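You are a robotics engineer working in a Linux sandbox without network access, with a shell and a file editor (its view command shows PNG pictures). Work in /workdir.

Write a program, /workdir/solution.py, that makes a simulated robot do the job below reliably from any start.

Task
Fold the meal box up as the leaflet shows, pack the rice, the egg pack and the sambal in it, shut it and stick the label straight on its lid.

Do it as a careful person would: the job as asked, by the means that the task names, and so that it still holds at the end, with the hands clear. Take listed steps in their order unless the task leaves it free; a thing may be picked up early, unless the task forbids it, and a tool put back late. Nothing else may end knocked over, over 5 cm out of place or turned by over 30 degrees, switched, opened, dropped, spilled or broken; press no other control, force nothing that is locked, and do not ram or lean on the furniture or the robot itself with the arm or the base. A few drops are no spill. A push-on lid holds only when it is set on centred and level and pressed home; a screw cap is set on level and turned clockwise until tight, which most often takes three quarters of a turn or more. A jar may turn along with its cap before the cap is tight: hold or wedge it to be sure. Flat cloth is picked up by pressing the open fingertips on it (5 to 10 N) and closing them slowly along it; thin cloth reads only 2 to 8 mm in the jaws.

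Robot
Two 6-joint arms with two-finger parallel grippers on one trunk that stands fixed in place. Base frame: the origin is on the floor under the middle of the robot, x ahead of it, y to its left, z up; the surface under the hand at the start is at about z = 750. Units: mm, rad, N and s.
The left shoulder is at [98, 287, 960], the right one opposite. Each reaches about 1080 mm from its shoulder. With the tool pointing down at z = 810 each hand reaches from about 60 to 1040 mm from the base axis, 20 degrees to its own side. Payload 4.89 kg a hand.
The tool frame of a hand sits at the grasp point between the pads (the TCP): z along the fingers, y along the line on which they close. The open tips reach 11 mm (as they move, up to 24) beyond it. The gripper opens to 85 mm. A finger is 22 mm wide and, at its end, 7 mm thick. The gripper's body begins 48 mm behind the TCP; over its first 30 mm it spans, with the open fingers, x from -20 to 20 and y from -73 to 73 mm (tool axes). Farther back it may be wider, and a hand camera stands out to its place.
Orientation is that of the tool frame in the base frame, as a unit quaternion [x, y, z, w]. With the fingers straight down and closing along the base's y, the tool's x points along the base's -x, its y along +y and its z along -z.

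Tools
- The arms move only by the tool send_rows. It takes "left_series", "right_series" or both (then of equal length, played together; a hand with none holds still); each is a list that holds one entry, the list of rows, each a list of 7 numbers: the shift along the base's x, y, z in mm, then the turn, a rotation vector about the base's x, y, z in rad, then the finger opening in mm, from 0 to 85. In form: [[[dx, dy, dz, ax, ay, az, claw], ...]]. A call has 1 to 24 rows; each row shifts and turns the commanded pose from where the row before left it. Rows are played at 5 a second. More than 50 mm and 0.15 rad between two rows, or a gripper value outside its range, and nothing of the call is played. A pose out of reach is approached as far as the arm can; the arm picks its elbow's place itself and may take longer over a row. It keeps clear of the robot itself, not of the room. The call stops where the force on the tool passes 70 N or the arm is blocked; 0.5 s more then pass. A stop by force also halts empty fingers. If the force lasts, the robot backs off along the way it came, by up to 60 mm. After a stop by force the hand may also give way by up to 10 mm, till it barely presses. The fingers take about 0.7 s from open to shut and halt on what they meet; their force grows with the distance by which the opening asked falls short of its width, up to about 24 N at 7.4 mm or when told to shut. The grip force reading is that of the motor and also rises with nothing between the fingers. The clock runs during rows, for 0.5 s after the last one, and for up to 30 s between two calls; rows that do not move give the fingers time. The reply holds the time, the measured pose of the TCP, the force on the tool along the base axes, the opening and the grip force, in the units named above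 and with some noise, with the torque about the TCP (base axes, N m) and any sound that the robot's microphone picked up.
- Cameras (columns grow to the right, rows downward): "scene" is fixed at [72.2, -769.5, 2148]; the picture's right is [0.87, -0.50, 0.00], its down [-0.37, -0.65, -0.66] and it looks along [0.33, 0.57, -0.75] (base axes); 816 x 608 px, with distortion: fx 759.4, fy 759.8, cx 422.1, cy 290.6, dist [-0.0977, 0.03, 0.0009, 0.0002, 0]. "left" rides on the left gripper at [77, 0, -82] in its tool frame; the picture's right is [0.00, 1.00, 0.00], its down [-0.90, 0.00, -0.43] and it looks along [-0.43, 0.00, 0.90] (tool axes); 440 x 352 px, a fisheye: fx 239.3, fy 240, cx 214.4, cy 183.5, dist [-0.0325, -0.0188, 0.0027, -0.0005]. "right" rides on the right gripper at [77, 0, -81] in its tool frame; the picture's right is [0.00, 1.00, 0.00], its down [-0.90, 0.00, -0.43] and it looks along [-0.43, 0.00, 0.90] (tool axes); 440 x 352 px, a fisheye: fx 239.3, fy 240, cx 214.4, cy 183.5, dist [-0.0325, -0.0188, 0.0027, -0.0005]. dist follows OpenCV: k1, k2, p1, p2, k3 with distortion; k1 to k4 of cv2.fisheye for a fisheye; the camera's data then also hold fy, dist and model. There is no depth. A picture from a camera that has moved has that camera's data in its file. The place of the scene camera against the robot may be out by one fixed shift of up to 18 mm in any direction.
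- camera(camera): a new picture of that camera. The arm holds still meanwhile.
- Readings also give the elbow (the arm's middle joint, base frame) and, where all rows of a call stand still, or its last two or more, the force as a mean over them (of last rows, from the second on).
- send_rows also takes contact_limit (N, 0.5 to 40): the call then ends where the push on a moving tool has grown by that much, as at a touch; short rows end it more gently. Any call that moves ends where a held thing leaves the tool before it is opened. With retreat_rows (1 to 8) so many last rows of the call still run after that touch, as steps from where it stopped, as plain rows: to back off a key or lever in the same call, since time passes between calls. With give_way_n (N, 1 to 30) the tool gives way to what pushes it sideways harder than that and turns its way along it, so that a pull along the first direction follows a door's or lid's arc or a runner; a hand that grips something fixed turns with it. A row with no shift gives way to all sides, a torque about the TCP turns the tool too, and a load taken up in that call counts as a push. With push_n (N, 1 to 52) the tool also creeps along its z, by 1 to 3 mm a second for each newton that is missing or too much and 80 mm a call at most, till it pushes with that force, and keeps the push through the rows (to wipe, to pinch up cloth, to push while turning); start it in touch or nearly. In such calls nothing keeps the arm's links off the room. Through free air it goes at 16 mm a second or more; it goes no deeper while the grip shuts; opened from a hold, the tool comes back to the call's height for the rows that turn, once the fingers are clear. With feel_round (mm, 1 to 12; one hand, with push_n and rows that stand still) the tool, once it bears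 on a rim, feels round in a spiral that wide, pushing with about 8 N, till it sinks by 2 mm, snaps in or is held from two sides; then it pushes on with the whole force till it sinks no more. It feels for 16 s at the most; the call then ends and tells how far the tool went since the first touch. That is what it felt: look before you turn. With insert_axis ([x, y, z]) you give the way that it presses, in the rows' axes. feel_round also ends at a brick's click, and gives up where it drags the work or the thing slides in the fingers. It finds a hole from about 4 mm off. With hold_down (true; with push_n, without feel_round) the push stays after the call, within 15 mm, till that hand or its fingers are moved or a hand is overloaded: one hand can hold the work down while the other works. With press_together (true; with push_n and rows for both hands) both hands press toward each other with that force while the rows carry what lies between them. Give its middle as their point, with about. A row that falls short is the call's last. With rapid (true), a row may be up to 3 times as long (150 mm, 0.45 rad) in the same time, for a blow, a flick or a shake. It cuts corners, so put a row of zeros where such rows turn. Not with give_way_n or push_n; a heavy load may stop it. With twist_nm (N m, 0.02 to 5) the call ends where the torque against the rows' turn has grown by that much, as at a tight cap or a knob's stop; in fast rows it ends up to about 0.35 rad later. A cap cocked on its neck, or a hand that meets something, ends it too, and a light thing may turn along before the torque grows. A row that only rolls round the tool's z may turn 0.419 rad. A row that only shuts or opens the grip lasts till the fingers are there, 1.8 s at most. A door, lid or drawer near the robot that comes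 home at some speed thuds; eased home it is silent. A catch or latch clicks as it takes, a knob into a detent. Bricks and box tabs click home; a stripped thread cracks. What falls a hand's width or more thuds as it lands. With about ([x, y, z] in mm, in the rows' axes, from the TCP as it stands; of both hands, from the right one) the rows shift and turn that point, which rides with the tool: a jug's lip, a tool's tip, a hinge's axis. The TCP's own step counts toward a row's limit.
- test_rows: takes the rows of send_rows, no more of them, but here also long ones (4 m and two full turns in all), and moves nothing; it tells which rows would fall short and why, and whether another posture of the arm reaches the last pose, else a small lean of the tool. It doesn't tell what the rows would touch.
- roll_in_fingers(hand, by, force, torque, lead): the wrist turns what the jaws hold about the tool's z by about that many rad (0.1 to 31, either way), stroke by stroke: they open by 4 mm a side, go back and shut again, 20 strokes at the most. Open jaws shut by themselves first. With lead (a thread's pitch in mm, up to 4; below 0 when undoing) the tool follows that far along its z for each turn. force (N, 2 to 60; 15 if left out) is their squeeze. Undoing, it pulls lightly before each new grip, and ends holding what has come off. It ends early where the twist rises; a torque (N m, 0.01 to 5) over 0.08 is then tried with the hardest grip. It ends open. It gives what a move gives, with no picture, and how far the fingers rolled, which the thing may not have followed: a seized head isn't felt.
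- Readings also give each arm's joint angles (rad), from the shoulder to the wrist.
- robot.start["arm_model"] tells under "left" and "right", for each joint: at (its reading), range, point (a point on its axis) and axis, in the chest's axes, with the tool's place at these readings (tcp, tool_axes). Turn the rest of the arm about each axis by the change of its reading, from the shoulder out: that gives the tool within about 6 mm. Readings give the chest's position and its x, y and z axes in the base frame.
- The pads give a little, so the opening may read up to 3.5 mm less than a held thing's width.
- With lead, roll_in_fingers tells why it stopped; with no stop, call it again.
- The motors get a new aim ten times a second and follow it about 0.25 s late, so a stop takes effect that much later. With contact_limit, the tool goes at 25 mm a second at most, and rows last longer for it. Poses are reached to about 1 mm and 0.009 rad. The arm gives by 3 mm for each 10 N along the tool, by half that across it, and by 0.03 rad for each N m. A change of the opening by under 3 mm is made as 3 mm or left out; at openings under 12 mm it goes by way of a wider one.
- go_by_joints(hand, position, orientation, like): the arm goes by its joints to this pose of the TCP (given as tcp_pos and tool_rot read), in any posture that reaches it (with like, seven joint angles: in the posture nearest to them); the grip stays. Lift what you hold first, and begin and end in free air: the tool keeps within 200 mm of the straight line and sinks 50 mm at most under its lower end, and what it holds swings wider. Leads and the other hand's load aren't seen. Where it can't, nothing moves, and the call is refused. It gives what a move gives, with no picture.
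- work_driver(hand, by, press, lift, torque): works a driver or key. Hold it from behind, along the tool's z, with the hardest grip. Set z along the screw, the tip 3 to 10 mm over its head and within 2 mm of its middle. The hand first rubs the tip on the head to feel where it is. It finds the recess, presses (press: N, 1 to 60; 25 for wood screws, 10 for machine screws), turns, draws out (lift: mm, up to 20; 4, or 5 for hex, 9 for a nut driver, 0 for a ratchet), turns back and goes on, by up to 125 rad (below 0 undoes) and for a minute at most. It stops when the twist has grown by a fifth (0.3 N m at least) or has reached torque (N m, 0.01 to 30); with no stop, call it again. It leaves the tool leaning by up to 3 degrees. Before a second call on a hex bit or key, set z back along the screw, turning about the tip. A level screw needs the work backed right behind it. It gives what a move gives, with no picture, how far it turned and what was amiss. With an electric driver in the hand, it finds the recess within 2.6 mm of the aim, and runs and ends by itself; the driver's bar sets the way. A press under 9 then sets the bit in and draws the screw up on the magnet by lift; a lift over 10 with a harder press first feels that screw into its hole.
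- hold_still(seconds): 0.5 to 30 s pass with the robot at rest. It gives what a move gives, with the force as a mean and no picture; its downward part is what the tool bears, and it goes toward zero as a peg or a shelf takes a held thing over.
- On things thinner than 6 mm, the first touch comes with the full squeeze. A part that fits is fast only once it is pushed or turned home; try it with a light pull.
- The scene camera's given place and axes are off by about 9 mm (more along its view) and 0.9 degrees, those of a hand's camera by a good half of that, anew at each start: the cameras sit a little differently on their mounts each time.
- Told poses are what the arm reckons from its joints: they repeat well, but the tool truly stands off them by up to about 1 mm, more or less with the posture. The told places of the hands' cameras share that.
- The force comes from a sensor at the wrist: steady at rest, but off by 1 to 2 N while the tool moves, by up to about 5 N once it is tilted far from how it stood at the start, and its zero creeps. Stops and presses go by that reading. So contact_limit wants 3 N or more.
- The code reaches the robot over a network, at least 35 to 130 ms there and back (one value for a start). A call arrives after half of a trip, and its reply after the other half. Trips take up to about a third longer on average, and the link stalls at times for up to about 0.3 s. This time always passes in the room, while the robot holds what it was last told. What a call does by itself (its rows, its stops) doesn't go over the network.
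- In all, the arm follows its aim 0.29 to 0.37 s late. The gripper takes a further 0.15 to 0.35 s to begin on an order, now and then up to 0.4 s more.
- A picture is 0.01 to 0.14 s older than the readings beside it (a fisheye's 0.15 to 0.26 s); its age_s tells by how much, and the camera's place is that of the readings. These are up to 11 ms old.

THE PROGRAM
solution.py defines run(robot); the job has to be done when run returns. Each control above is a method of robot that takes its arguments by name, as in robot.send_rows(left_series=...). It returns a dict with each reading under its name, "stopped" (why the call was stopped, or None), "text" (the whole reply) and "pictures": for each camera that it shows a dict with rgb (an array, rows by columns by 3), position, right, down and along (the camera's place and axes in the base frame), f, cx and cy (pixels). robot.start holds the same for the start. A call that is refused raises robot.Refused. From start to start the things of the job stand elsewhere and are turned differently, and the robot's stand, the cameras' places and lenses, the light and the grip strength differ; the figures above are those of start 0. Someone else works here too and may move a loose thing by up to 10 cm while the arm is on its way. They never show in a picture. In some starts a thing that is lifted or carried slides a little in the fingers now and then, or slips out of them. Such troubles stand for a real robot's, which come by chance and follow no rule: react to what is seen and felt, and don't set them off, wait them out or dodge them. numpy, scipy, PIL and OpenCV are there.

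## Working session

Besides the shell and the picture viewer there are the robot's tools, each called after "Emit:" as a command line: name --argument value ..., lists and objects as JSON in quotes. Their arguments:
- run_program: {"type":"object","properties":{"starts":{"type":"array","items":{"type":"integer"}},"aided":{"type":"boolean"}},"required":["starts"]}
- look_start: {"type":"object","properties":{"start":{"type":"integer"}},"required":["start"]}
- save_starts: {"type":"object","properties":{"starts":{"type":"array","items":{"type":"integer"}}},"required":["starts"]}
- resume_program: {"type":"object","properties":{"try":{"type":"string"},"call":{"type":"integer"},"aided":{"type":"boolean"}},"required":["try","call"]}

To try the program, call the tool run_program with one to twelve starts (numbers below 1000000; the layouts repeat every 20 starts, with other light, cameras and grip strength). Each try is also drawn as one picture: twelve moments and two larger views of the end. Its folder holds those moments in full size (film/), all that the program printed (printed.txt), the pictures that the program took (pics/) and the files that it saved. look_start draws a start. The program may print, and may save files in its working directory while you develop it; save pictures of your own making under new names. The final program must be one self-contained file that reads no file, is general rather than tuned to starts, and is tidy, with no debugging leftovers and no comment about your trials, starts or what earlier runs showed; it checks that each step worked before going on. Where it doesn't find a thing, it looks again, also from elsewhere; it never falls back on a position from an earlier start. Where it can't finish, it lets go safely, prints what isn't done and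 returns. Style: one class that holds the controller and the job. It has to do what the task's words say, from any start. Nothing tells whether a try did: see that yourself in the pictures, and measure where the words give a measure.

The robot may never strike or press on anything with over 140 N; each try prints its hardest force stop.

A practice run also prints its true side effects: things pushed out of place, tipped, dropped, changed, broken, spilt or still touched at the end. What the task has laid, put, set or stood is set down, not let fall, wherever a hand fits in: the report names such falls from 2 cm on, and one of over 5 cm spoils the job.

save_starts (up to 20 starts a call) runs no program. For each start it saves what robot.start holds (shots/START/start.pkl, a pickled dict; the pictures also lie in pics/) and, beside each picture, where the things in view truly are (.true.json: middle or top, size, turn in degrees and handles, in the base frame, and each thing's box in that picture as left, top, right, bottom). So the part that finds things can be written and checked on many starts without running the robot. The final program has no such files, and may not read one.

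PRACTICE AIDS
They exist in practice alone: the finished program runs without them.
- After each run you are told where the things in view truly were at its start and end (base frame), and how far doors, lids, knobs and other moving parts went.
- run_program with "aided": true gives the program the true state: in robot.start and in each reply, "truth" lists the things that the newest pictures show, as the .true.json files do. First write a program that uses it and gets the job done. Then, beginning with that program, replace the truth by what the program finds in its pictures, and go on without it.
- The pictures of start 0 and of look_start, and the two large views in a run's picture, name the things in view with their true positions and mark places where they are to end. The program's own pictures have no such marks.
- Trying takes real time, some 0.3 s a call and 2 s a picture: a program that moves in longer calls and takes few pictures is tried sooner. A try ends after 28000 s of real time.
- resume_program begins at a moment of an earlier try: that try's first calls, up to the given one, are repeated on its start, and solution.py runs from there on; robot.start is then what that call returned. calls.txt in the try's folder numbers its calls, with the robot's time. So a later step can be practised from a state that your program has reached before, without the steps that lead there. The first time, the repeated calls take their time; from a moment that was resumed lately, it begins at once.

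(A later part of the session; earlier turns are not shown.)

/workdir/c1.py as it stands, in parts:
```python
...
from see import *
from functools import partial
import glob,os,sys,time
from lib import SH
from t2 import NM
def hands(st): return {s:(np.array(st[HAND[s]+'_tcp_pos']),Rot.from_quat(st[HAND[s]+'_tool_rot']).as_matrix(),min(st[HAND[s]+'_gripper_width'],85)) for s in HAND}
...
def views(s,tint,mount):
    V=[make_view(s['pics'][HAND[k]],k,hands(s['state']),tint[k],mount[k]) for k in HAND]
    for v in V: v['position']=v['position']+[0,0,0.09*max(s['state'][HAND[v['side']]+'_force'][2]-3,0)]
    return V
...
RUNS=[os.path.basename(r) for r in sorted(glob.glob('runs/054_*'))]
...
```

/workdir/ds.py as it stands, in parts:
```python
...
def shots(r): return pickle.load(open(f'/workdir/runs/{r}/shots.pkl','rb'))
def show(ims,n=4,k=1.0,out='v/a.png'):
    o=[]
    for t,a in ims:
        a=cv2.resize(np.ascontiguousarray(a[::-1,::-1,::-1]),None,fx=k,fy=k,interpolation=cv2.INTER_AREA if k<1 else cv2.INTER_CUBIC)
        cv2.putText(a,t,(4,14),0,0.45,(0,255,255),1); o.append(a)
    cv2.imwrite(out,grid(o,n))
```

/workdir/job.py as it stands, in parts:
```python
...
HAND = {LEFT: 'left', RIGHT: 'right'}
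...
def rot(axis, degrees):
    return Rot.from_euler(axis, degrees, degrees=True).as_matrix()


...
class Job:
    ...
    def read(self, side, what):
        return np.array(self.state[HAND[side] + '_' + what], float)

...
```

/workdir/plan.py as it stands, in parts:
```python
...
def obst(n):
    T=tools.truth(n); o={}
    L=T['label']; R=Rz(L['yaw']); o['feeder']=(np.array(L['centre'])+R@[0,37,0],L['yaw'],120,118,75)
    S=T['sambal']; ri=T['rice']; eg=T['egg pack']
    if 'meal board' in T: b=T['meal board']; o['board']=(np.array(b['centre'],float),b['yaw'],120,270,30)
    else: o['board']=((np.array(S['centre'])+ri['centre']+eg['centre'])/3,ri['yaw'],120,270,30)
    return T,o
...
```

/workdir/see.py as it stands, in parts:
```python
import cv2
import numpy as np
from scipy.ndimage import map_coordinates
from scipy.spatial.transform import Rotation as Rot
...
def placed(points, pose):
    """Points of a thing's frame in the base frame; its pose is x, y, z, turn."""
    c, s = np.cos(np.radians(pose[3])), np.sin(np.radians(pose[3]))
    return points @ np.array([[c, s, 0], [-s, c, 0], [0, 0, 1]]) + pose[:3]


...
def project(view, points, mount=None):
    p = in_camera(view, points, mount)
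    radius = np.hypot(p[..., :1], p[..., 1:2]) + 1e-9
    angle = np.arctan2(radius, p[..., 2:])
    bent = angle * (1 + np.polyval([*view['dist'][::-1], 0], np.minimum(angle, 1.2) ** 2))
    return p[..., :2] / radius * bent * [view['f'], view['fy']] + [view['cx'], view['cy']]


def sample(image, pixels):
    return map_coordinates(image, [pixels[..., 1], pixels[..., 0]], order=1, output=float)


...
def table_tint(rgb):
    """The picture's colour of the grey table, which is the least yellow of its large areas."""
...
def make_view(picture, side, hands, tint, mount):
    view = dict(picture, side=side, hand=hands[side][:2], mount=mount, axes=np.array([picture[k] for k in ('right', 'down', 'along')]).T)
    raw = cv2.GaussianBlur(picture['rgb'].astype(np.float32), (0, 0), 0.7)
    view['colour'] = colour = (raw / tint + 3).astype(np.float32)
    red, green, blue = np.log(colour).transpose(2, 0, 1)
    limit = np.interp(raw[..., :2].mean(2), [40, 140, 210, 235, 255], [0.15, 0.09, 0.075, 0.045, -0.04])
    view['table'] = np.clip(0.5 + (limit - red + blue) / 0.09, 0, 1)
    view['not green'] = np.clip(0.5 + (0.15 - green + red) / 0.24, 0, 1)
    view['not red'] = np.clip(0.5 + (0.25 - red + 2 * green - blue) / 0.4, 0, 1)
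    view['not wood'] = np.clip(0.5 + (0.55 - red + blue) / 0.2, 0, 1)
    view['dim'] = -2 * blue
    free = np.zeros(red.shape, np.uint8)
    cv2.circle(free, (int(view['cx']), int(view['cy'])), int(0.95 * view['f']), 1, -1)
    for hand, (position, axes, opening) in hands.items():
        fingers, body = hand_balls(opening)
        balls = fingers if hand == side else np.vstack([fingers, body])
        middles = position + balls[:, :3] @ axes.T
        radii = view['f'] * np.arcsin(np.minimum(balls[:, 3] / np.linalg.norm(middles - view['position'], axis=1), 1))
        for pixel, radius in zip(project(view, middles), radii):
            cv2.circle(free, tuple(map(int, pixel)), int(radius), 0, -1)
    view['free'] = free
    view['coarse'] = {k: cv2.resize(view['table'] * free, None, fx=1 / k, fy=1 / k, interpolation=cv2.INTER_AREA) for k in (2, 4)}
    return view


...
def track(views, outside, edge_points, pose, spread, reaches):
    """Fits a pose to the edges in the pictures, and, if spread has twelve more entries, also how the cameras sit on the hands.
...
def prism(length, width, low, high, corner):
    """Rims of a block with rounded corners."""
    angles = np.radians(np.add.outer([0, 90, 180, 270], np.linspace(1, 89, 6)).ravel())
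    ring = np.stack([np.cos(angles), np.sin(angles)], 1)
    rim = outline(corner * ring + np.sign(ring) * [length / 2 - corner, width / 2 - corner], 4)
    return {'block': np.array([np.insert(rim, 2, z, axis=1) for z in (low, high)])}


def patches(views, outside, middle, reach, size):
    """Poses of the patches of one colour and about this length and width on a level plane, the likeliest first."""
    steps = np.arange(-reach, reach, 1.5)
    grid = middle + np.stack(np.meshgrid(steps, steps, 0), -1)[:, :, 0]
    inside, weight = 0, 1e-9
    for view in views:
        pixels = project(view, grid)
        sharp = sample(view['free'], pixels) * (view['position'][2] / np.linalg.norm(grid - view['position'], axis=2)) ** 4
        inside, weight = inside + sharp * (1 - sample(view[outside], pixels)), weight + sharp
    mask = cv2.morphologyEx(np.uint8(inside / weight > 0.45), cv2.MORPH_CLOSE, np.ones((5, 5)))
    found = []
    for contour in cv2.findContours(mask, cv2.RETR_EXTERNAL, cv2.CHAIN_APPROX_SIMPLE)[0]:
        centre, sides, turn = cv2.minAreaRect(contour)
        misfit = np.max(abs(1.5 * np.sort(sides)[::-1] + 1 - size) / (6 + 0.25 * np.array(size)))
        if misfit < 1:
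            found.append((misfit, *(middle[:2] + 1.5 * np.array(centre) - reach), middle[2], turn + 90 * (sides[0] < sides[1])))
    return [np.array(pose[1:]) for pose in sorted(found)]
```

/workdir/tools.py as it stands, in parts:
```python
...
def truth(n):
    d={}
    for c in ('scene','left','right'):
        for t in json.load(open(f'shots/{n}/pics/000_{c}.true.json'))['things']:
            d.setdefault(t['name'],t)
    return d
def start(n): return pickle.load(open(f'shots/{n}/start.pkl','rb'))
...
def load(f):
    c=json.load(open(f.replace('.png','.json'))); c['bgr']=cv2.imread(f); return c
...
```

View /workdir/v/a.png

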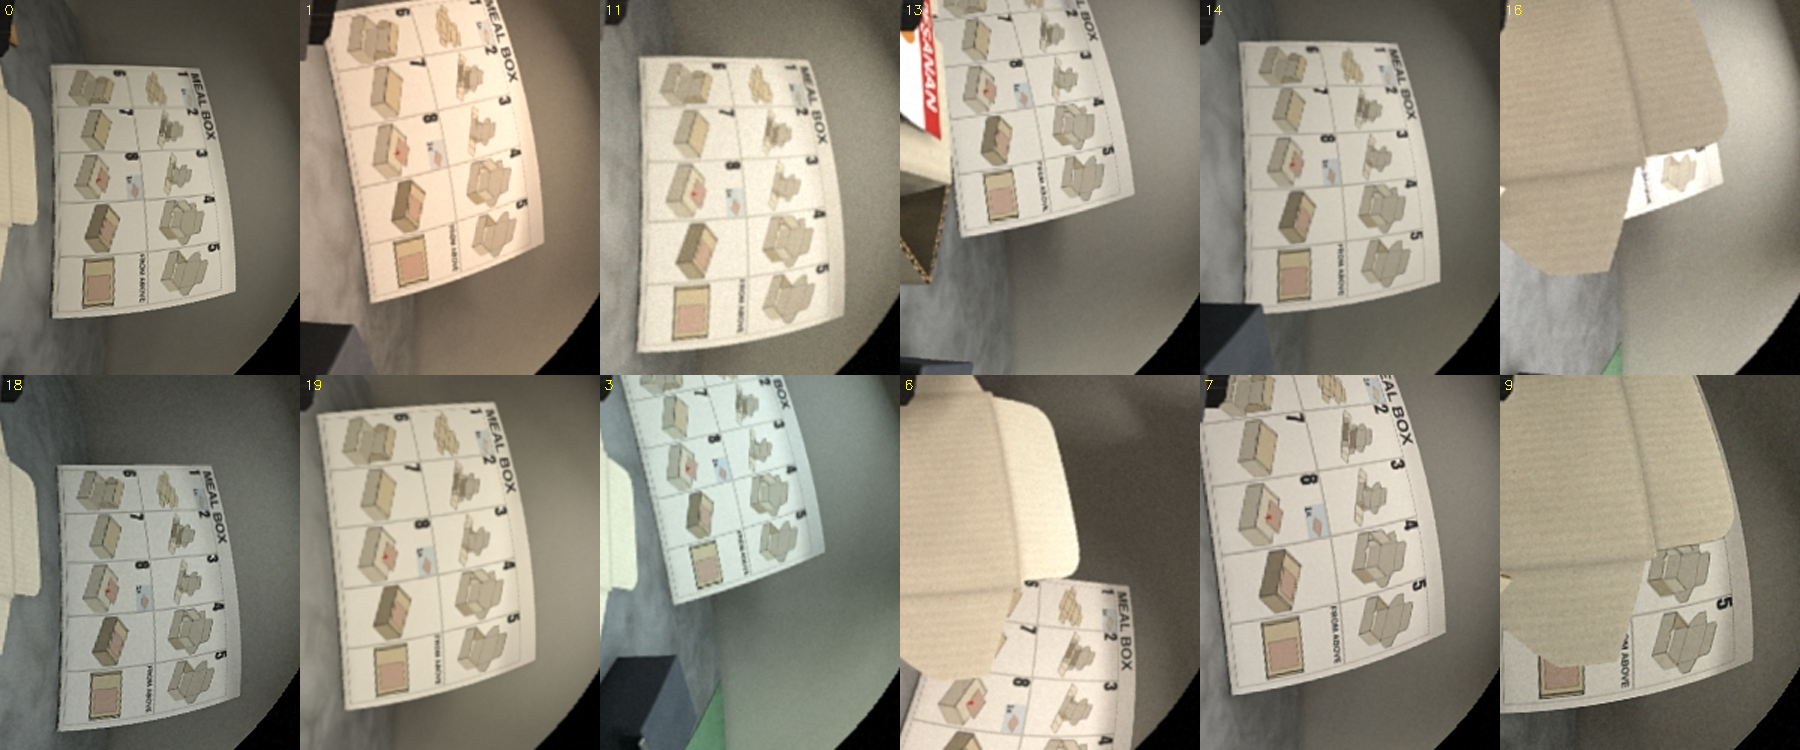

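```bash
cd /workdir && python - <<'E'
s=open('see.py').read()
i=s.index('def patches(')
s=s[:i]+'''def spots(views, outside, middle, reach, size):
    """Poses of the likeliest patches of this length and width on a level plane."""
    steps = np.arange(-reach, reach, 3.0)
    grid = middle + np.stack(np.meshgrid(steps, steps, 0), -1)[:, :, 0]
    value, weight = 0, 1e-9
    for view in views:
        pixels = project(view, grid)
        free = sample(view['free'], pixels)
        value, weight = value + free * sample(view[outside], pixels), weight + free
    seen, value = np.float32(weight > 0.5), np.float32(value / weight)
    span = 3 * np.arange(-(size[0] // 5) - 5, size[0] // 5 + 6)
    scores, turns = [], np.arange(0, 180, 6) if size[0] > size[1] else [0]
    for turn in turns:
        z = (span + 1j * span[:, None]) * np.exp(-1j * np.radians(turn))
        out = np.maximum(abs(z.real) - size[0] / 2, abs(z.imag) - size[1] / 2) if len(turns) > 1 else abs(z) - size[0] / 2
        means = []
        for area in (out < -1, (out > 2) & (out < 14)):
            total, share = (cv2.filter2D(image, -1, np.float32(area / area.sum()), borderType=cv2.BORDER_CONSTANT) for image in (seen * value, seen))
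            means.append(np.where(share > 0.6, total / np.maximum(share, 0.6), np.nan))
        scores.append(np.nan_to_num(means[1] - means[0]))
    best = np.max(scores, 0)
    peaks = sorted(map(tuple, np.argwhere((best > 0.25) & (best == cv2.dilate(best, np.ones((15, 15)))))), key=lambda k: -best[k])
    return [np.array([*grid[k], turns[np.argmax([score[k] for score in scores])]]) for k in peaks[:4]]


# the image in which a thing is dark, the length and width of its top, the heights of its rims and their corner radius
LOOKS = {'rice': ('not green', (79, 49), (6, 15), 10), 'egg pack': ('not red', (70, 48), (1, 20), 3), 'sambal': ('dim', (47, 47), (19, 19), 23.5),
         'board': ('not wood', (270, 120), (0, 8), 2), 'band': ('not red', (100, 17), (0, 0), 0.1)}


def recognise(views, name, middle, reach):
    """The pose of a thing that stands on the level of middle and within reach of it, or None."""
    outside, size, heights, corner = LOOKS[name]
    edge_points = partial(silhouette, prism(*size, *heights, corner), ['block'])
    for pose in spots(views, outside, middle + [0, 0, heights[1]], reach, size):
        pose[2] = middle[2]
        pose, support, doubt = track(views, outside, edge_points, pose, [10, 10, 0, 8 * (size[0] > size[1])], (8, 4, 3))
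        if DEBUG: print(name, pose, round(support, 2), round(doubt, 1))
        if support > 0.45 and doubt < 4:
            return pose
DEBUG = 0
'''
s=s.replace('import cv2\n','from functools import partial\nimport cv2\n',1)
open('see.py','w').write(s)
E
cat > c6.py <<'E'
from c2 import *
import tools
allr=dict(zip(RUNS,pickle.load(open('/tmp/cal.pkl','rb'))))
FOODS=('rice','egg pack','sambal')
def err(p,t,m=180):
    if p is None: return None
    d=rot('z',t['yaw']).T@(p[:3]-np.array(t['centre'])); return np.array([d[0],d[1],(p[3]-t['yaw']+m/2)%m-m/2])
def one(r):
    x0,tint,mount=allr[r]; S=shots(r); out=[]; T=S[0]['truth']
    G=[i for i,s in enumerate(S) if s['tag']=='gripped']
    bt=dict(centre=sum(np.array(T[k]['centre']) for k in FOODS)/3,yaw=T['rice']['yaw']+90)
    out.append(('board',r[9:],err(recognise(views(S[G[1]-2],tint,mount)[:1],'board',np.array([600,400,750.]),380),bt)))
    for g,n in zip(G,FOODS):
        for j,i in enumerate((g-2,g-1,g+1,g-2)):
            s=S[i]; t=s['truth'].get(n)
            if not t or (j==2 and (t['tilt']>5 or abs(t['foot_top_z'][0]-753)>1.5)): continue
            z=758 if j!=2 else 752.6; V=views(s,tint,mount)[:1]; c=np.array([*t['centre'][:2],z])+[20,-30,0]
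            if j==3: 
                if g!=G[-1]: 
                    V=views(S[G[-1]-2],tint,mount)[:1]; p=recognise(V,n,np.array([*bt['centre'][:2],758]),170); out.append((n+' absent',r[9:],err(p,t)))
                continue
            e=err(recognise(V,n,c,250 if j==0 else 130),t); out.append((n+str(j),r[9:],e if e is None else e*[1,1,n!='sambal']))
    t=[s['truth']['label'] for s in S if 'label' in s['truth'] and s['tag']=='lid shut'][0]; L=[i for i,s in enumerate(S) if s['tag']=='lid shut'][1:4]
    for j,I in enumerate(([0],[1],[0,1],[2])):
        V=[views(S[L[i]],tint,mount)[1] for i in I]
        out.append(('label%d'%j,r[9:],err(recognise(V,'band',np.array([600,-330,825.+x0[2]-750]),300),t)))
    return out
def two(n):
    st=tools.start(n); T=tools.truth(n); H=hands(st); V=[]
    for s in HAND:
        p=st['pictures'][HAND[s]]; V.append(make_view(p,s,H,table_tint(p['rgb']),np.zeros(6)))
    bt=dict(centre=sum(np.array(T[k]['centre']) for k in FOODS)/3,yaw=T['rice']['yaw']+90); t0=time.time()
    o=[('s board',n,err(recognise(V[:1],'board',np.array([600,400,750.]),380),bt)),('s band',n,err(recognise(V[1:],'band',np.array([600,-330,825.]),300),T['label']))]
    return o+[('s '+k,n,err(recognise(V[:1],k,np.array([*bt['centre'][:2],758]),200),T[k])) for k in FOODS]+[('time',n,np.array([time.time()-t0]))]
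if __name__=='__main__':
    with Pool(2) as p: O=sum(p.map(one,RUNS)+p.map(two,range(20)),[])
    for k in sorted({o[0] for o in O}):
        Q=[o for o in O if o[0]==k]; E=np.array([o[2] for o in Q if o[2] is not None])
        print(k,len(Q),'missed',[o[1] for o in Q if o[2] is None],*((E.mean(0),E.std(0),np.abs(E-E.mean(0)).max(0)) if len(E) else ()))
E
time OMP_NUM_THREADS=1 python c6.py
```

```text
board 12 missed ['14', '16', '18', '19', '3', '6', '9'] [15.9 -3.3  0.3] [8.7 5.5 1.3] [16.7  9.8  2.6]
egg pack absent 12 missed ['0', '1', '11', '13', '14', '16', '18', '19', '3', '6', '9'] [  7.6 -16.7   3.6] [0. 0. 0.] [0. 0. 0.]
egg pack0 12 missed ['3'] [ 0.4  0.4 -0.1] [1.8 0.8 0.5] [3.4 1.6 0.8]
egg pack1 12 missed [] [ 0.2  0.3 -0.1] [1.1 0.7 0.7] [1.7 1.3 2.1]
egg pack2 9 missed [] [ 0.1  0.6 -0.1] [0.7 1.4 0.4] [1.5 2.2 0.6]
label0 12 missed [] [ 0.3 36.2  0.3] [0.7 0.8 0.5] [1.6 2.  1. ]
label1 12 missed [] [ 0.4 36.3  0.3] [0.7 0.4 0.3] [1.2 0.7 0.5]
label2 12 missed [] [ 0.3 36.5  0.2] [0.6 0.5 0.4] [1.2 0.9 0.8]
label3 12 missed [] [ 1.2 38.4 -2.2] [1.  0.7 0.5] [1.6 1.2 1. ]
rice absent 12 missed ['0', '1', '11', '13', '14', '16', '18', '19', '3', '6', '7', '9']
rice0 12 missed [] [-0.3  0.1  0.2] [1.6 0.5 0.3] [3.2 0.9 0.7]
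rice1 12 missed [] [-0.   0.5  0.3] [1.1 0.7 0.7] [1.8 1.3 1.2]
rice2 10 missed [] [-0.1 -0.5 -0.3] [1.1 1.7 0.3] [2.1 2.4 0.7]
s band 20 missed [3, 5, 17] [ 2.2 35.4  0.2] [6.3 4.7 1.4] [15.   9.6  3.6]
s board 20 missed [4, 6, 8, 10, 11, 13, 14, 16, 19] [16.   0.  -0.2] [31.8  5.   0.4] [99.4  9.2  0.8]
s egg pack 20 missed [2, 10, 13, 18] [-0.8 -0.8 -0.1] [3.7 4.  0.9] [7.4 9.2 1.7]
s rice 20 missed [0, 5, 6, 12, 14, 15, 16, 17, 18] [ 1.1 -0.1 -0.1] [3.5 2.9 0.7] [6.  6.1 1.4]
s sambal 20 missed [] [ -0.    0.1 -23.5] [ 4.   4.1 61.9] [  7.8  10.  107.5]
sambal0 12 missed [] [0.2 1.  0. ] [1.2 0.8 0. ] [2.  1.4 0. ]
sambal1 12 missed [] [-0.3  0.2  0. ] [1.2 0.6 0. ] [1.9 0.9 0. ]
sambal2 10 missed [] [-5.3  4.7  0. ] [25.  22.5  0. ] [52.1 45.4  0. ]
time 20 missed [] [1.] [0.1] [0.1]
real	0m30.298s
user	0m56.636s
sys	0m0.933s
```

```bash
cd /workdir && cat > c9.py <<'E'
from c6 import *
see.DEBUG=1
ims=[]
for n,k in ((0,'rice'),(5,'rice'),(6,'rice'),(12,'rice'),(14,'rice'),(2,'egg pack'),(10,'egg pack'),(13,'egg pack')):
    st=tools.start(n); T=tools.truth(n); H=hands(st); p=st['pictures']['left']; v=make_view(p,1,H,table_tint(p['rgb']),np.zeros(6))
    print(n,T[k]['centre'],T[k]['yaw']); recognise([v],k,np.array([*T['egg pack']['centre'][:2],758]),200)
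    ims+=[(str(n),v['rgb']),(str(n),np.repeat(((v[LOOKS[k][0]]*200+55)*(0.5+0.5*v['free'])).astype(np.uint8)[...,None],3,2))]
show(ims,4)
for r in RUNS:
    x0,tint,mount=allr[r]; S=shots(r); G=[i for i,s in enumerate(S) if s['tag']=='gripped']; s=S[G[2]+1]; t=s['truth'].get('sambal')
    if t: print(r,t['centre']); recognise(views(s,tint,mount)[:1],'sambal',np.array([*t['centre'][:2],752.6]),130)
E
python c9.py
```

```text
0 [712.0, 333.0, 768.0] 15.0
rice [710.7 320.6 758.   11.3] 0.76 5.0
5 [791.0, 365.0, 768.0] 69.0
rice [789.3 358.9 758.   70.4] 0.83 4.4
6 [573.0, 299.0, 768.0] -12.0
rice [571.7 303.2 758.  172.3] 0.58 4.0
12 [653.0, 402.0, 768.0] 75.0
rice [659.5 397.7 758.   73.3] 0.7 5.2
14 [682.0, 287.0, 768.0] -7.0
rice [687.1 287.2 758.  174.1] 0.52 4.4
2 [720.0, 335.0, 768.0] -102.0
egg pack [715.  318.8 758.  165. ] 0.35 5.3
10 [626.0, 405.0, 768.0] -100.0
egg pack [616.8 398.2 758.  165.9] 0.15 6.8
13 [661.0, 401.0, 768.0] -91.0
egg pack [649.8 382.9 758.  176.6] 0.21 6.0
054_start0 [474.0, 106.0, 762.0]
sambal [517.3  66.7 752.6   0. ] 0.48 0.8
054_start1 [481.0, -42.0, 762.0]
sambal [ 536.6 -158.6  752.6    0. ] 0.22 1.5
sambal [481.5 -41.6 752.6   0. ] 1.0 0.5
054_start11 [508.0, -64.0, 762.0]
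sambal [508.9 -63.2 752.6   0. ] 0.8 0.6
054_start13 [502.0, -53.0, 759.0]
sambal [623.2 -25.6 752.6   0. ] 0.05 3.1
sambal [624.3 -81.  752.6   0. ] 0.05 3.1
sambal [621.6  35.5 752.6   0. ] 0.06 3.1
sambal [ 553.3 -181.4  752.6    0. ] 0.13 1.6
054_start14 [497.0, -79.0, 762.0]
sambal [ 577.  -206.   752.6    0. ] 0.07 3.1
sambal [496.7 -79.4 752.6   0. ] 0.7 0.6
054_start16 [486.0, -54.0, 762.0]
sambal [ 531.3 -110.   752.6    0. ] 0.61 0.8
054_start18 [538.0, -67.0, 762.0]
sambal [ 553.8 -191.6  752.6    0. ] 0.28 1.1
sambal [ 577.3 -107.   752.6    0. ] 0.56 0.8
054_start19 [507.0, -21.0, 762.0]
sambal [ 575.7 -125.7  752.6    0. ] 0.2 1.7
sambal [545.9 -64.7 752.6   0. ] 0.4 0.9
sambal [507.  -21.3 752.6   0. ] 1.0 0.6
054_start3 [723.0, 414.0, 767.0]
054_start6 [472.0, -19.0, 762.0]
sambal [ 569.3 -143.6  752.6    0. ] 0.14 1.5
sambal [470.6 -18.4 752.6   0. ] 1.0 0.5
054_start7 [500.0, -58.0, 762.0]
sambal [500.1 -59.  752.6   0. ] 0.71 0.6
054_start9 [658.0, -8.0, 763.0]
sambal [658.   -8.3 752.6   0. ] 1.0 0.5
```

View /workdir/v/a.png

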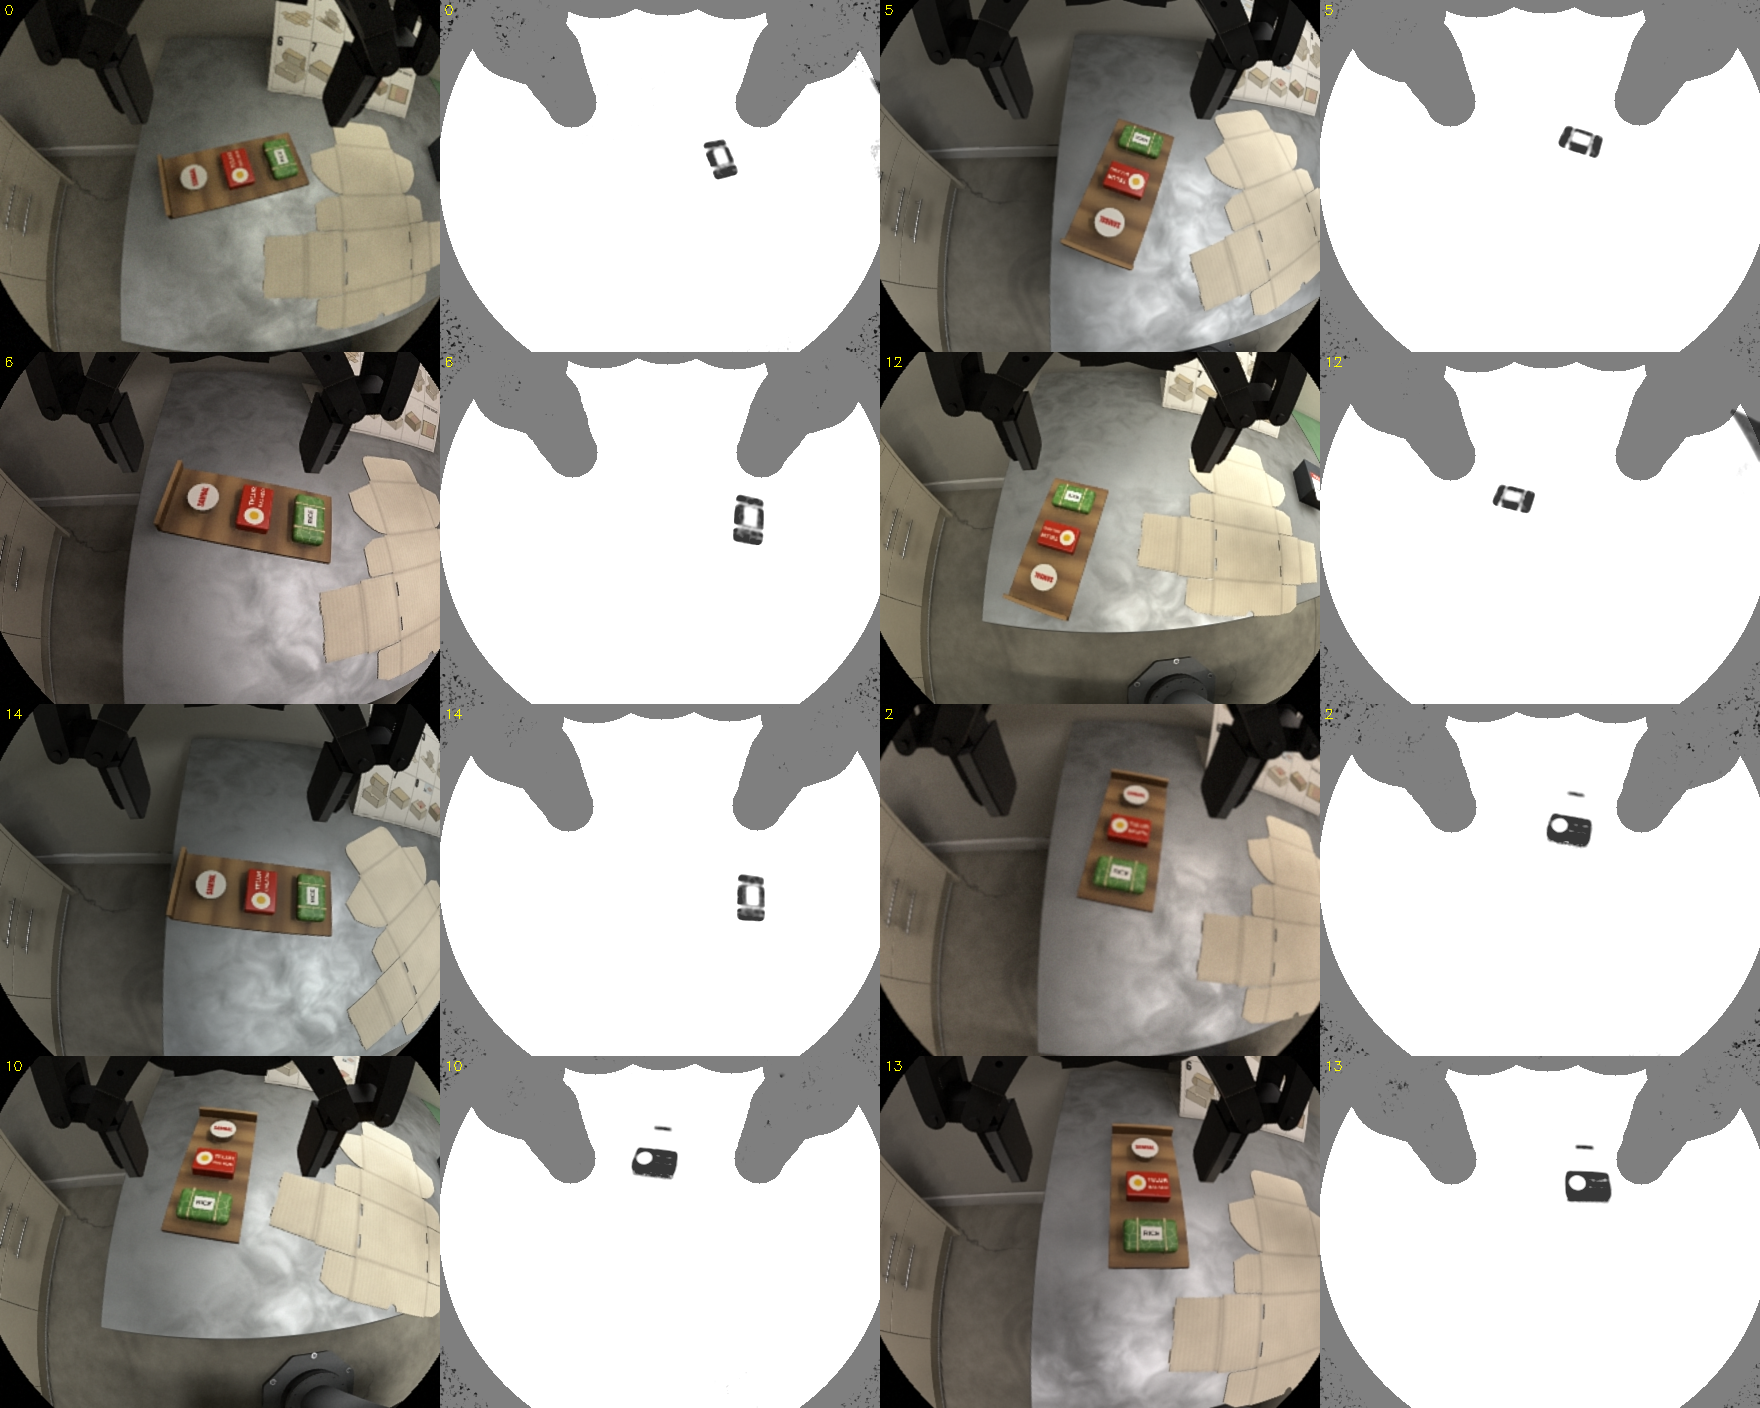

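```bash
cd /workdir && python - <<'E'
s=open('see.py').read()
i=s.index('# the image in which')
s=s[:i]+'''# the image in which a thing is dark, its length and width, the heights of its rims, their corner radius, the share of them that must show
LOOKS = {'rice': ('not green', (79, 49), (6, 15), 10, 0.4), 'egg pack': ('not red', (70, 48), (1, 20), 3, 0.4),
         'sambal': ('dim', (47, 47), (19, 19), 23.5, 0.68), 'board': ('not wood', (272, 120), (0, 8), 2, 0), 'band': ('not red', (100, 17), (0, 0), 0.1, 0.45)}


def recognise(views, name, middle, reach):
    """The pose of a thing that stands on the level of middle and within reach of it, or None."""
    outside, size, heights, corner, least = LOOKS[name]
    edge_points = partial(silhouette, prism(*size, *heights, corner), ['block'])
    for pose in spots(views, outside, middle + [0, 0, np.mean(heights)], reach, size):
        pose[2] = middle[2]
        if not least:
            return pose
        pose, support, doubt = track(views, outside, edge_points, pose, [10, 10, 0, 8 * (size[0] > size[1])], (8, 4, 3))
        if DEBUG: print(name, pose, round(support, 2), round(doubt, 1))
        if support > least and doubt < 7:
            return pose
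DEBUG = 0
'''
s=s.replace("[length / 2 - corner, width / 2 - corner], 4)","[length / 2 - corner, width / 2 - corner], 5)").replace("np.linspace(1, 89, 6)","np.linspace(5, 85, 5)")
open('see.py','w').write(s)
E
time OMP_NUM_THREADS=1 python c6.py
```

```text
board 12 missed ['3'] [15.9 -1.7  0.1] [5.9 4.  1.8] [16.5 11.3  3.1]
egg pack absent 12 missed ['0', '1', '11', '13', '14', '16', '18', '19', '3', '6', '9'] [  7.4 -16.7   3.5] [0. 0. 0.] [0. 0. 0.]
egg pack0 12 missed ['3'] [ 0.4  0.4 -0.1] [1.8 0.8 0.5] [3.1 1.6 0.8]
egg pack1 12 missed ['1', '13', '9'] [0.4 0.2 0.1] [1.1 0.8 0.3] [1.9 1.4 0.5]
egg pack2 9 missed [] [ 0.1  0.6 -0. ] [0.7 1.4 0.4] [1.4 2.1 0.5]
label0 12 missed [] [ 0.3 36.3  0.3] [0.7 0.8 0.7] [1.6 2.  1.1]
label1 12 missed [] [ 0.4 36.3  0.3] [0.7 0.4 0.4] [1.3 0.8 0.7]
label2 12 missed [] [ 0.4 36.5  0.2] [0.6 0.5 0.5] [1.2 0.9 0.9]
label3 12 missed [] [ 1.1 38.3 -2.2] [0.9 0.7 0.6] [1.6 1.3 0.9]
rice absent 12 missed ['0', '1', '11', '13', '14', '16', '18', '19', '3', '6', '7', '9']
rice0 12 missed [] [-0.3  0.2  0.2] [1.6 0.5 0.4] [3.1 1.  0.9]
rice1 12 missed [] [0.  0.5 0.2] [1.1 0.6 0.8] [2.  1.  1.6]
rice2 10 missed [] [-0.1 -0.5 -0.3] [1.1 1.6 0.4] [2.  2.4 1. ]
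s band 20 missed [3] [ 2.5 35.3  0.7] [6.1 5.3 1.4] [15.2 10.9  3.5]
s board 20 missed [] [22.7 -0.  -0.7] [24.3  4.4  1.9] [39.9  9.2  3.7]
s egg pack 20 missed [2, 13, 18] [-0.2  0.2  4.8] [ 4.3  5.6 20.9] [ 9.3 16.  83.4]
s rice 20 missed [] [-0.1 -0.3 -0.3] [3.8 4.  1.8] [7.4 9.2 5.1]
s sambal 20 missed [2] [ -0.2  -0.5 -20.6] [ 4.1  3.5 62.2] [  7.9   9.5 104.6]
sambal0 12 missed [] [0.2 1.  0. ] [1.2 0.8 0. ] [2.  1.5 0. ]
sambal1 12 missed [] [-0.3  0.3  0. ] [1.2 0.6 0. ] [1.9 0.9 0. ]
sambal2 10 missed [] [0.2 0.4 0. ] [0.7 0.6 0. ] [1.2 1.  0. ]
time 20 missed [] [0.9] [0.] [0.]
real	0m27.286s
user	0m51.036s
sys	0m0.772s
```

```bash
cd /workdir && python - <<'E'
s=open('see.py').read()
s=s.replace("""    view['not green'] = np.clip(0.5 + (0.15 - green + red) / 0.24, 0, 1)
    view['not red'] = np.clip(0.5 + (0.25 - red + 2 * green - blue) / 0.4, 0, 1)
    view['not wood'] = np.clip(0.5 + (0.55 - red + blue) / 0.2, 0, 1)
""","""    for key, excess in (('not green', (green - red - 0.15) / 0.24), ('not red', (red - 2 * green + blue - 0.25) / 0.4), ('not wood', (red - blue - 0.55) / 0.2)):
        view[key] = np.clip(0.5 - excess, 0, 1) * ~binary_erosion(binary_fill_holes(binary_closing(excess > 0, iterations=2)))
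""").replace("import map_coordinates","import binary_closing, binary_erosion, binary_fill_holes, map_coordinates")
open('see.py','w').write(s)
E
time OMP_NUM_THREADS=1 python c6.py
```

```text
board 12 missed [] [21.2 -3.5 -1. ] [21.3  7.1  4. ] [68.9 20.1 12. ]
egg pack absent 12 missed ['0', '1', '11', '13', '14', '16', '18', '19', '3', '6', '9'] [  7.6 -16.7   3.5] [0. 0. 0.] [0. 0. 0.]
egg pack0 12 missed ['3'] [ 0.4  0.4 -0.1] [1.9 0.9 0.6] [3.2 1.7 1.1]
egg pack1 12 missed [] [0.3 0.2 0.1] [1.1 0.7 0.4] [2.  1.3 0.6]
egg pack2 9 missed [] [ 0.1  0.6 -0. ] [0.7 1.4 0.4] [1.5 2.1 0.6]
label0 12 missed [] [ 0.3 36.3  0.3] [0.7 0.9 0.7] [1.6 2.  1.2]
label1 12 missed [] [ 0.4 36.4  0.3] [0.7 0.5 0.4] [1.3 0.8 0.7]
label2 12 missed [] [ 0.4 36.6  0.2] [0.6 0.5 0.4] [1.2 1.  0.9]
label3 12 missed [] [ 1.1 38.2 -2. ] [0.9 0.7 0.9] [1.6 1.3 2.4]
rice absent 12 missed ['0', '1', '11', '13', '14', '16', '18', '19', '3', '6', '7', '9']
rice0 12 missed [] [0.  0.2 0.3] [1.7 0.5 0.5] [3.7 0.9 1.3]
rice1 12 missed [] [0.  0.5 0.2] [1.1 0.6 0.7] [1.6 1.1 1.3]
rice2 10 missed [] [-0.1 -0.5 -0.2] [1.1 1.7 0.3] [2.  2.4 0.5]
s band 20 missed [3] [ 2.5 35.3  0.7] [6.1 5.2 1.3] [15.2 10.7  3.4]
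s board 20 missed [] [22.8  0.  -0.7] [25.9  4.6  1.9] [46.6  9.3  3.7]
s egg pack 20 missed [] [ 0.2  0.1 -0.3] [4.1 4.3 0.7] [8.1 8.8 1.5]
s rice 20 missed [] [ 0.   0.2 -0.4] [3.9 4.2 2.1] [7.1 9.8 5.6]
s sambal 20 missed [2] [ -0.2  -0.5 -20.6] [ 4.1  3.5 62.2] [  7.9   9.5 104.6]
sambal0 12 missed [] [0.2 1.  0. ] [1.2 0.8 0. ] [2.  1.5 0. ]
sambal1 12 missed [] [-0.3  0.3  0. ] [1.2 0.6 0. ] [1.9 0.9 0. ]
sambal2 10 missed [] [0.2 0.4 0. ] [0.7 0.6 0. ] [1.2 1.  0. ]
time 20 missed [] [1.] [0.1] [0.2]
real	0m34.181s
user	1m3.773s
sys	0m0.825s
```

```bash
cd /workdir && cat > c9.py <<'E'
from c6 import *
ims=[]
for n in range(20):
    st=tools.start(n); T=tools.truth(n); H=hands(st); p=st['pictures']['left']; v=make_view(p,1,H,table_tint(p['rgb']),np.zeros(6))
    if 'meal board' not in T: continue
    b=T['meal board']; p=recognise([v],'board',np.array([600,400,750.]),380); e=err(p,dict(b,yaw=b['yaw']+90)); print(n,e)
    if abs(e[0])>12:
        a=np.repeat(((v['not wood']*200+55)*(0.5+0.5*v['free'])).astype(np.uint8)[...,None],3,2).copy()
        cv2.polylines(a,[np.int32(project(v,placed(prism(272,120,0,8,2)['block'][1],p)))],True,(255,0,0))
        ims+=[(str(n),v['rgb']),(str(n),a)]
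show(ims[:8],4)
E
python c9.py
```

```text
0 [-2.8  4.9 -3. ]
1 [56.6 -4.1 -1. ]
2 [51.8 -3.3  0. ]
3 [ 9.  -4.4 -1. ]
4 [10.2  0.5  2. ]
5 [-1.2  6.  -3. ]
6 [11.   1.3  0. ]
7 [-30.9   5.2  -1. ]
9 [ 1.4  0.3 -2. ]
11 [57.   6.9  0. ]
13 [43.2 -8.2  1. ]
14 [ 8.2 -9.1  1. ]
15 [ 7.4  4.3 -2. ]
16 [2.7 2.4 3. ]
17 [-0.3 -3.6 -3. ]
18 [-4.  -4.9  3. ]
19 [0.2 2.  0. ]
```

View /workdir/v/a.png

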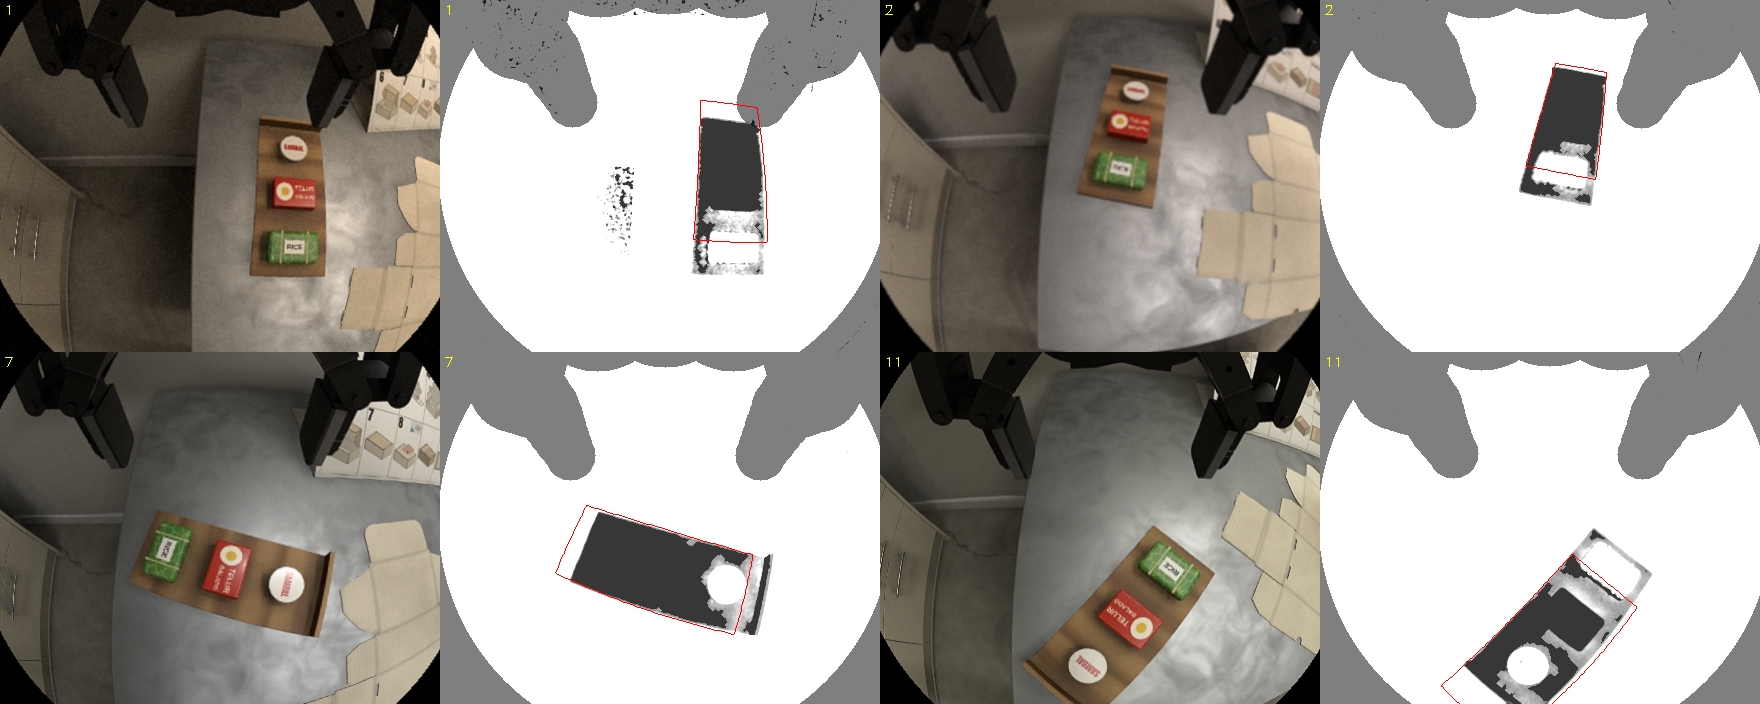

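```bash
cd /workdir && for r in runs/054_* runs/055_*; do echo $r; grep -E -A3 '^down' $r/log.txt | grep -vE '^(opened|rolled|--)' | sed -E 's/ t=[0-9.]+//' | cut -c1-200; done; cat runs/054_start1/printed.txt; ls runs/054_start1; grep -h "heard" runs/05[2-5]*/log.txt | grep -o "heard: [a-z, ]*" | sort | uniq -c
```

```text
runs/054_start0
down #187 |l [0.6 95.2 11.4] F[0.4 -1.1 0.2] w9 | Lfe=74 F=76 box[-5. -1.1 1. ] yaw2 tilt0
pressed #188 |l [0.7 94.9 4.8] F[-2.7 0.3 45.7] w7 | F=84 box[-11. -2.2 0. ] yaw3 tilt0
down #213 |r [0.8 -95.2 13.8] F[0.3 -0.1 6. ] w9 | Rout=90 Rin=121 Rtop=58
     >> ['heard: click, click']
pressed #214 |r [1.4 -95.3 8.4] F[-7.5 -6.4 43.2] w10 | Rin=93 Rtop=88 F=88
runs/054_start1
down #183 |l [1.1 95.6 13.1] F[-0.9 2.7 6.1] w9 | Lout=90 Lin=120 Ltop=60
     >> ['heard: click, click']
pressed #184 |l [1.3 95. 8. ] F[-4.5 2.8 43.8] w10 | Lin=88 Ltop=92 F=88 B=88 box[-1. -0.2 1. ] yaw-0 tilt1
down #209 |r [0.4 -93.5 14.5] F[1. 0.9 8.1] w9 | Rin=120 Rtop=60
     >> ['heard: click, click']
pressed #210 |r [0.6 -93.8 7.9] F[-6.2 -3.1 42.8] w9 | Rin=88 Rtop=92 F=89 B=89 Ltop=91 box[0.8 1.2 1. ] yaw-0 tilt1
runs/054_start11
down #206 |l [1.1 95.1 11.5] F[-0.7 1.4 0.8] w9 | Lbe=87
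pressed #207 |l [1.6 93.2 4.7] F[-8.7 -1.5 44.1] w9 | Lbe=92
down #243 |r [0.8 -96.5 15.8] F[-1.6 -4.1 11.5] w10 | Rin=122 Rtop=57 box[0. -2. 0.] yaw0 tilt0 rice[16. 326. 18.] y50 t0 egg [-49. 381. 18.] y50 t0 samb[-111. 432. 17.] y50 t0
     >> ['heard: click, click']
pressed #244 |r [0.8 -95.6 7.5] F[-5.7 -4.9 44.8] w9 | Rin=88 Rtop=92 F=88 B=88
runs/054_start13
down #194 |l [0.8 96.6 15.4] F[-3.6 4. 11.2] w9 | Lout=90 Lin=121 Ltop=59 box[0.8 1.2 0. ] yaw-0 tilt0
pressed #195 |l [1.2 95.8 11.9] F[-8.3 2.9 42.4] w9 | Lin=118 Ltop=62
down #231 |r [1.3 -94.9 14.1] F[-1.8 -2. 6.7] w9 | Rout=90 Rin=120 Rtop=60 Lin=73
pressed #232 |r [1.7 -94.2 10.7] F[-8. -6.7 46.5] w9 | Rin=112 Rtop=68
runs/054_start14
down #183 |l [1. 95.8 14.4] F[0.4 1.7 6. ] w10 | Lout=90 Lin=121 Ltop=59 B=86
     >> ['heard: click, click', 'stopped in row 5 (left hand): the held thing left the tool; the commanded pose is now the measured one']
pressed #184 |l [0.7 96. 9.1] F[-1.8 1. 4.2] w10 | Lin=90 Ltop=90 F=88 B=88
down #209 |r [0.6 -95.1 14.3] F[-0.6 -0.2 8.5] w9 | Rin=120 Rtop=60
     >> ['heard: click, click']
pressed #210 |r [0.8 -95.1 7.5] F[-3.6 -3.5 44.9] w10 | Rin=88 Rtop=93 F=89 B=89 box[-1. 0. 1.] yaw0 tilt1
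runs/054_start16
down #183 |l [0.3 94.8 14. ] F[0. 0.5 6.6] w8 | Lout=87 Lin=154 Ltop=26 Lbe=-12 box[4.6 -3.2 1. ] yaw-1 tilt0
pressed #184 |l [1. 94.7 12.3] F[-3. 2.2 44.7] w8 | Lin=149 Ltop=32 Lbe=-12 B=64 box[4.6 -3.2 1. ] yaw-1 tilt0
down #213 |r [1.8 -83.4 39.8] F[-4.9 18. 61.4] w42 | Rtop=25 Rout=90 Rbe=90 box[1. -3.9 0. ] yaw-0 tilt0
pressed #214 |r [2.4 -85.4 39. ] F[-0.9 14.2 43.9] w41 | Rtop=27 box[1.5 -5.8 0. ] yaw-0 tilt0
runs/054_start18
down #194 |l [0.5 94.8 13.1] F[-1.2 -0.7 2.9] w8 | Lout=86 Lin=154 Ltop=26 box[-1.1 -4. 0. ] yaw-1 tilt0
pressed #195 |l [0.6 93.5 11.7] F[-9.4 4.8 46.4] w9 | Lin=145 Ltop=34 box[-1.1 -4. 1. ] yaw-1 tilt0
down #232 |r [1.1 -94.9 13.5] F[3. 0.1 4.4] w8 | Rin=154 Rtop=25 box[1. 2. 1.] yaw0 tilt0
pressed #233 |r [1.3 -95.5 10.9] F[-4.4 -5.5 44.1] w10 | Rout=86 Rin=124 Rtop=57 box[1. 2. 0.] yaw0 tilt0
runs/054_start19
down #183 |l [0.8 95.9 13.2] F[0.3 0.1 5.2] w9 | Lout=90 Lin=121 Ltop=59
     >> ['heard: click, click']
pressed #184 |l [1.1 95.7 7.9] F[-8.1 4. 44.7] w9 | Lin=87 Ltop=94 B=88
down #220 |r [0.7 -94.2 17.7] F[-2.3 0. 15.7] w9 | Rin=121 Rout=90 Rtop=58
     >> ['heard: click, click']
pressed #221 |r [0.8 -94.3 8.2] F[-8.4 -4.3 43.9] w9 | Rin=91 Rtop=89 B=89 box[0. 1. 1.] yaw0 tilt1
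runs/054_start3
down #203 |l [1.2 93.9 16.4] F[0.1 -4.6 11.2] w9 | Lout=90 Lin=121 Ltop=59 box[0.6 -1.9 1. ] yaw0 tilt0
     >> ['heard: click, click']
pressed #204 |l [1.1 94.5 8.1] F[-6.1 -2.3 45.7] w10 | Lin=89 Ltop=92 F=88 box[0.3 -1. 2. ] yaw0 tilt1
down #229 |r [0.4 -95.2 17.1] F[-1.8 -1.9 14. ] w9 | Rin=121 Rout=90 Rtop=58
     >> ['heard: click, click']
pressed #230 |r [1. -94.1 8. ] F[-3.2 -8. 44.7] w9 | Rin=91 Rtop=89 F=89 Ltop=91 box[1.6 1.6 1. ] yaw0 tilt0
runs/054_start6
down #194 |l [2.3 94. 13.8] F[0.1 -0.4 0.5] w7 | Lbe=89
pressed #195 |l [2.3 93. 4.4] F[-0.8 8.4 45.2] w9 | 
down #233 |r [3.2 -89.7 37.5] F[-5.9 9.8 55.3] w37 | Rin=113 Rtop=31 Rout=90 Rfe=90 Rbe=90 B=72 box[2.2 -8.2 0. ] yaw0 tilt0
pressed #234 |r [3.1 -90.9 36.3] F[-3.6 7.6 44.4] w36 | Rtop=33 box[1.7 -9.1 0. ] yaw0 tilt0
runs/054_start7
down #199 |l [1.1 95.7 14.7] F[-0.5 2.7 9.4] w10 | Lin=122 Ltop=57 lid=0 box[-0.4 2.2 0. ] yaw-0 tilt0
     >> ['heard: click, click', 'stopped in row 5 (left hand): the held thing left the tool; the commanded pose is now the measured one']
pressed #200 |l [0.4 95.7 8.7] F[-2.4 1.2 5.6] w10 | Lin=93 Ltop=87 F=88 B=87
down #236 |r [-0. -96. 14.2] F[0.5 -0.7 8.9] w10 | Rout=90 Rin=121 Rtop=58
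     >> ['heard: click, click', 'stopped in row 5 (right hand): the held thing left the tool; the commanded pose is now the measured one']
pressed #237 |r [-0.8 -96.3 8.3] F[-0.1 1.3 4.6] w10 | Rin=90 Rtop=90 F=89 B=89
runs/054_start9
down #178 |l [1.1 95.7 12.5] F[-0.9 1.8 5.3] w10 | Lout=90 Lin=122 Ltop=57 Lbe=-9 B=60 box[5.1 0.5 1. ] yaw-1 tilt0
     >> ['heard: click, click', 'stopped in row 5 (left hand): the held thing left the tool; the commanded pose is now the measured one']
pressed #179 |l [1.3 95.8 8.5] F[-3.9 0.3 5.8] w10 | Lin=91 Ltop=89 box[6.1 0.4 1. ] yaw-1 tilt0
down #215 |r [4.4 -84.9 42.1] F[-5.1 16.2 56. ] w44 | Rin=111 Rtop=23 box[2.5 -7.2 0. ] yaw0 tilt0
pressed #216 |r [4.3 -85.4 41.7] F[-1.1 16.3 45. ] w43 | Rin=110 Rtop=25 box[2.5 -7.2 0. ] yaw0 tilt0
runs/055_start13
last: labelled real 1695
calls.txt
film
film.png
log.txt
pics
printed.txt
shots.pkl
solution.py
tape.pkl
     14 heard: click, click
      1 heard: thud
```

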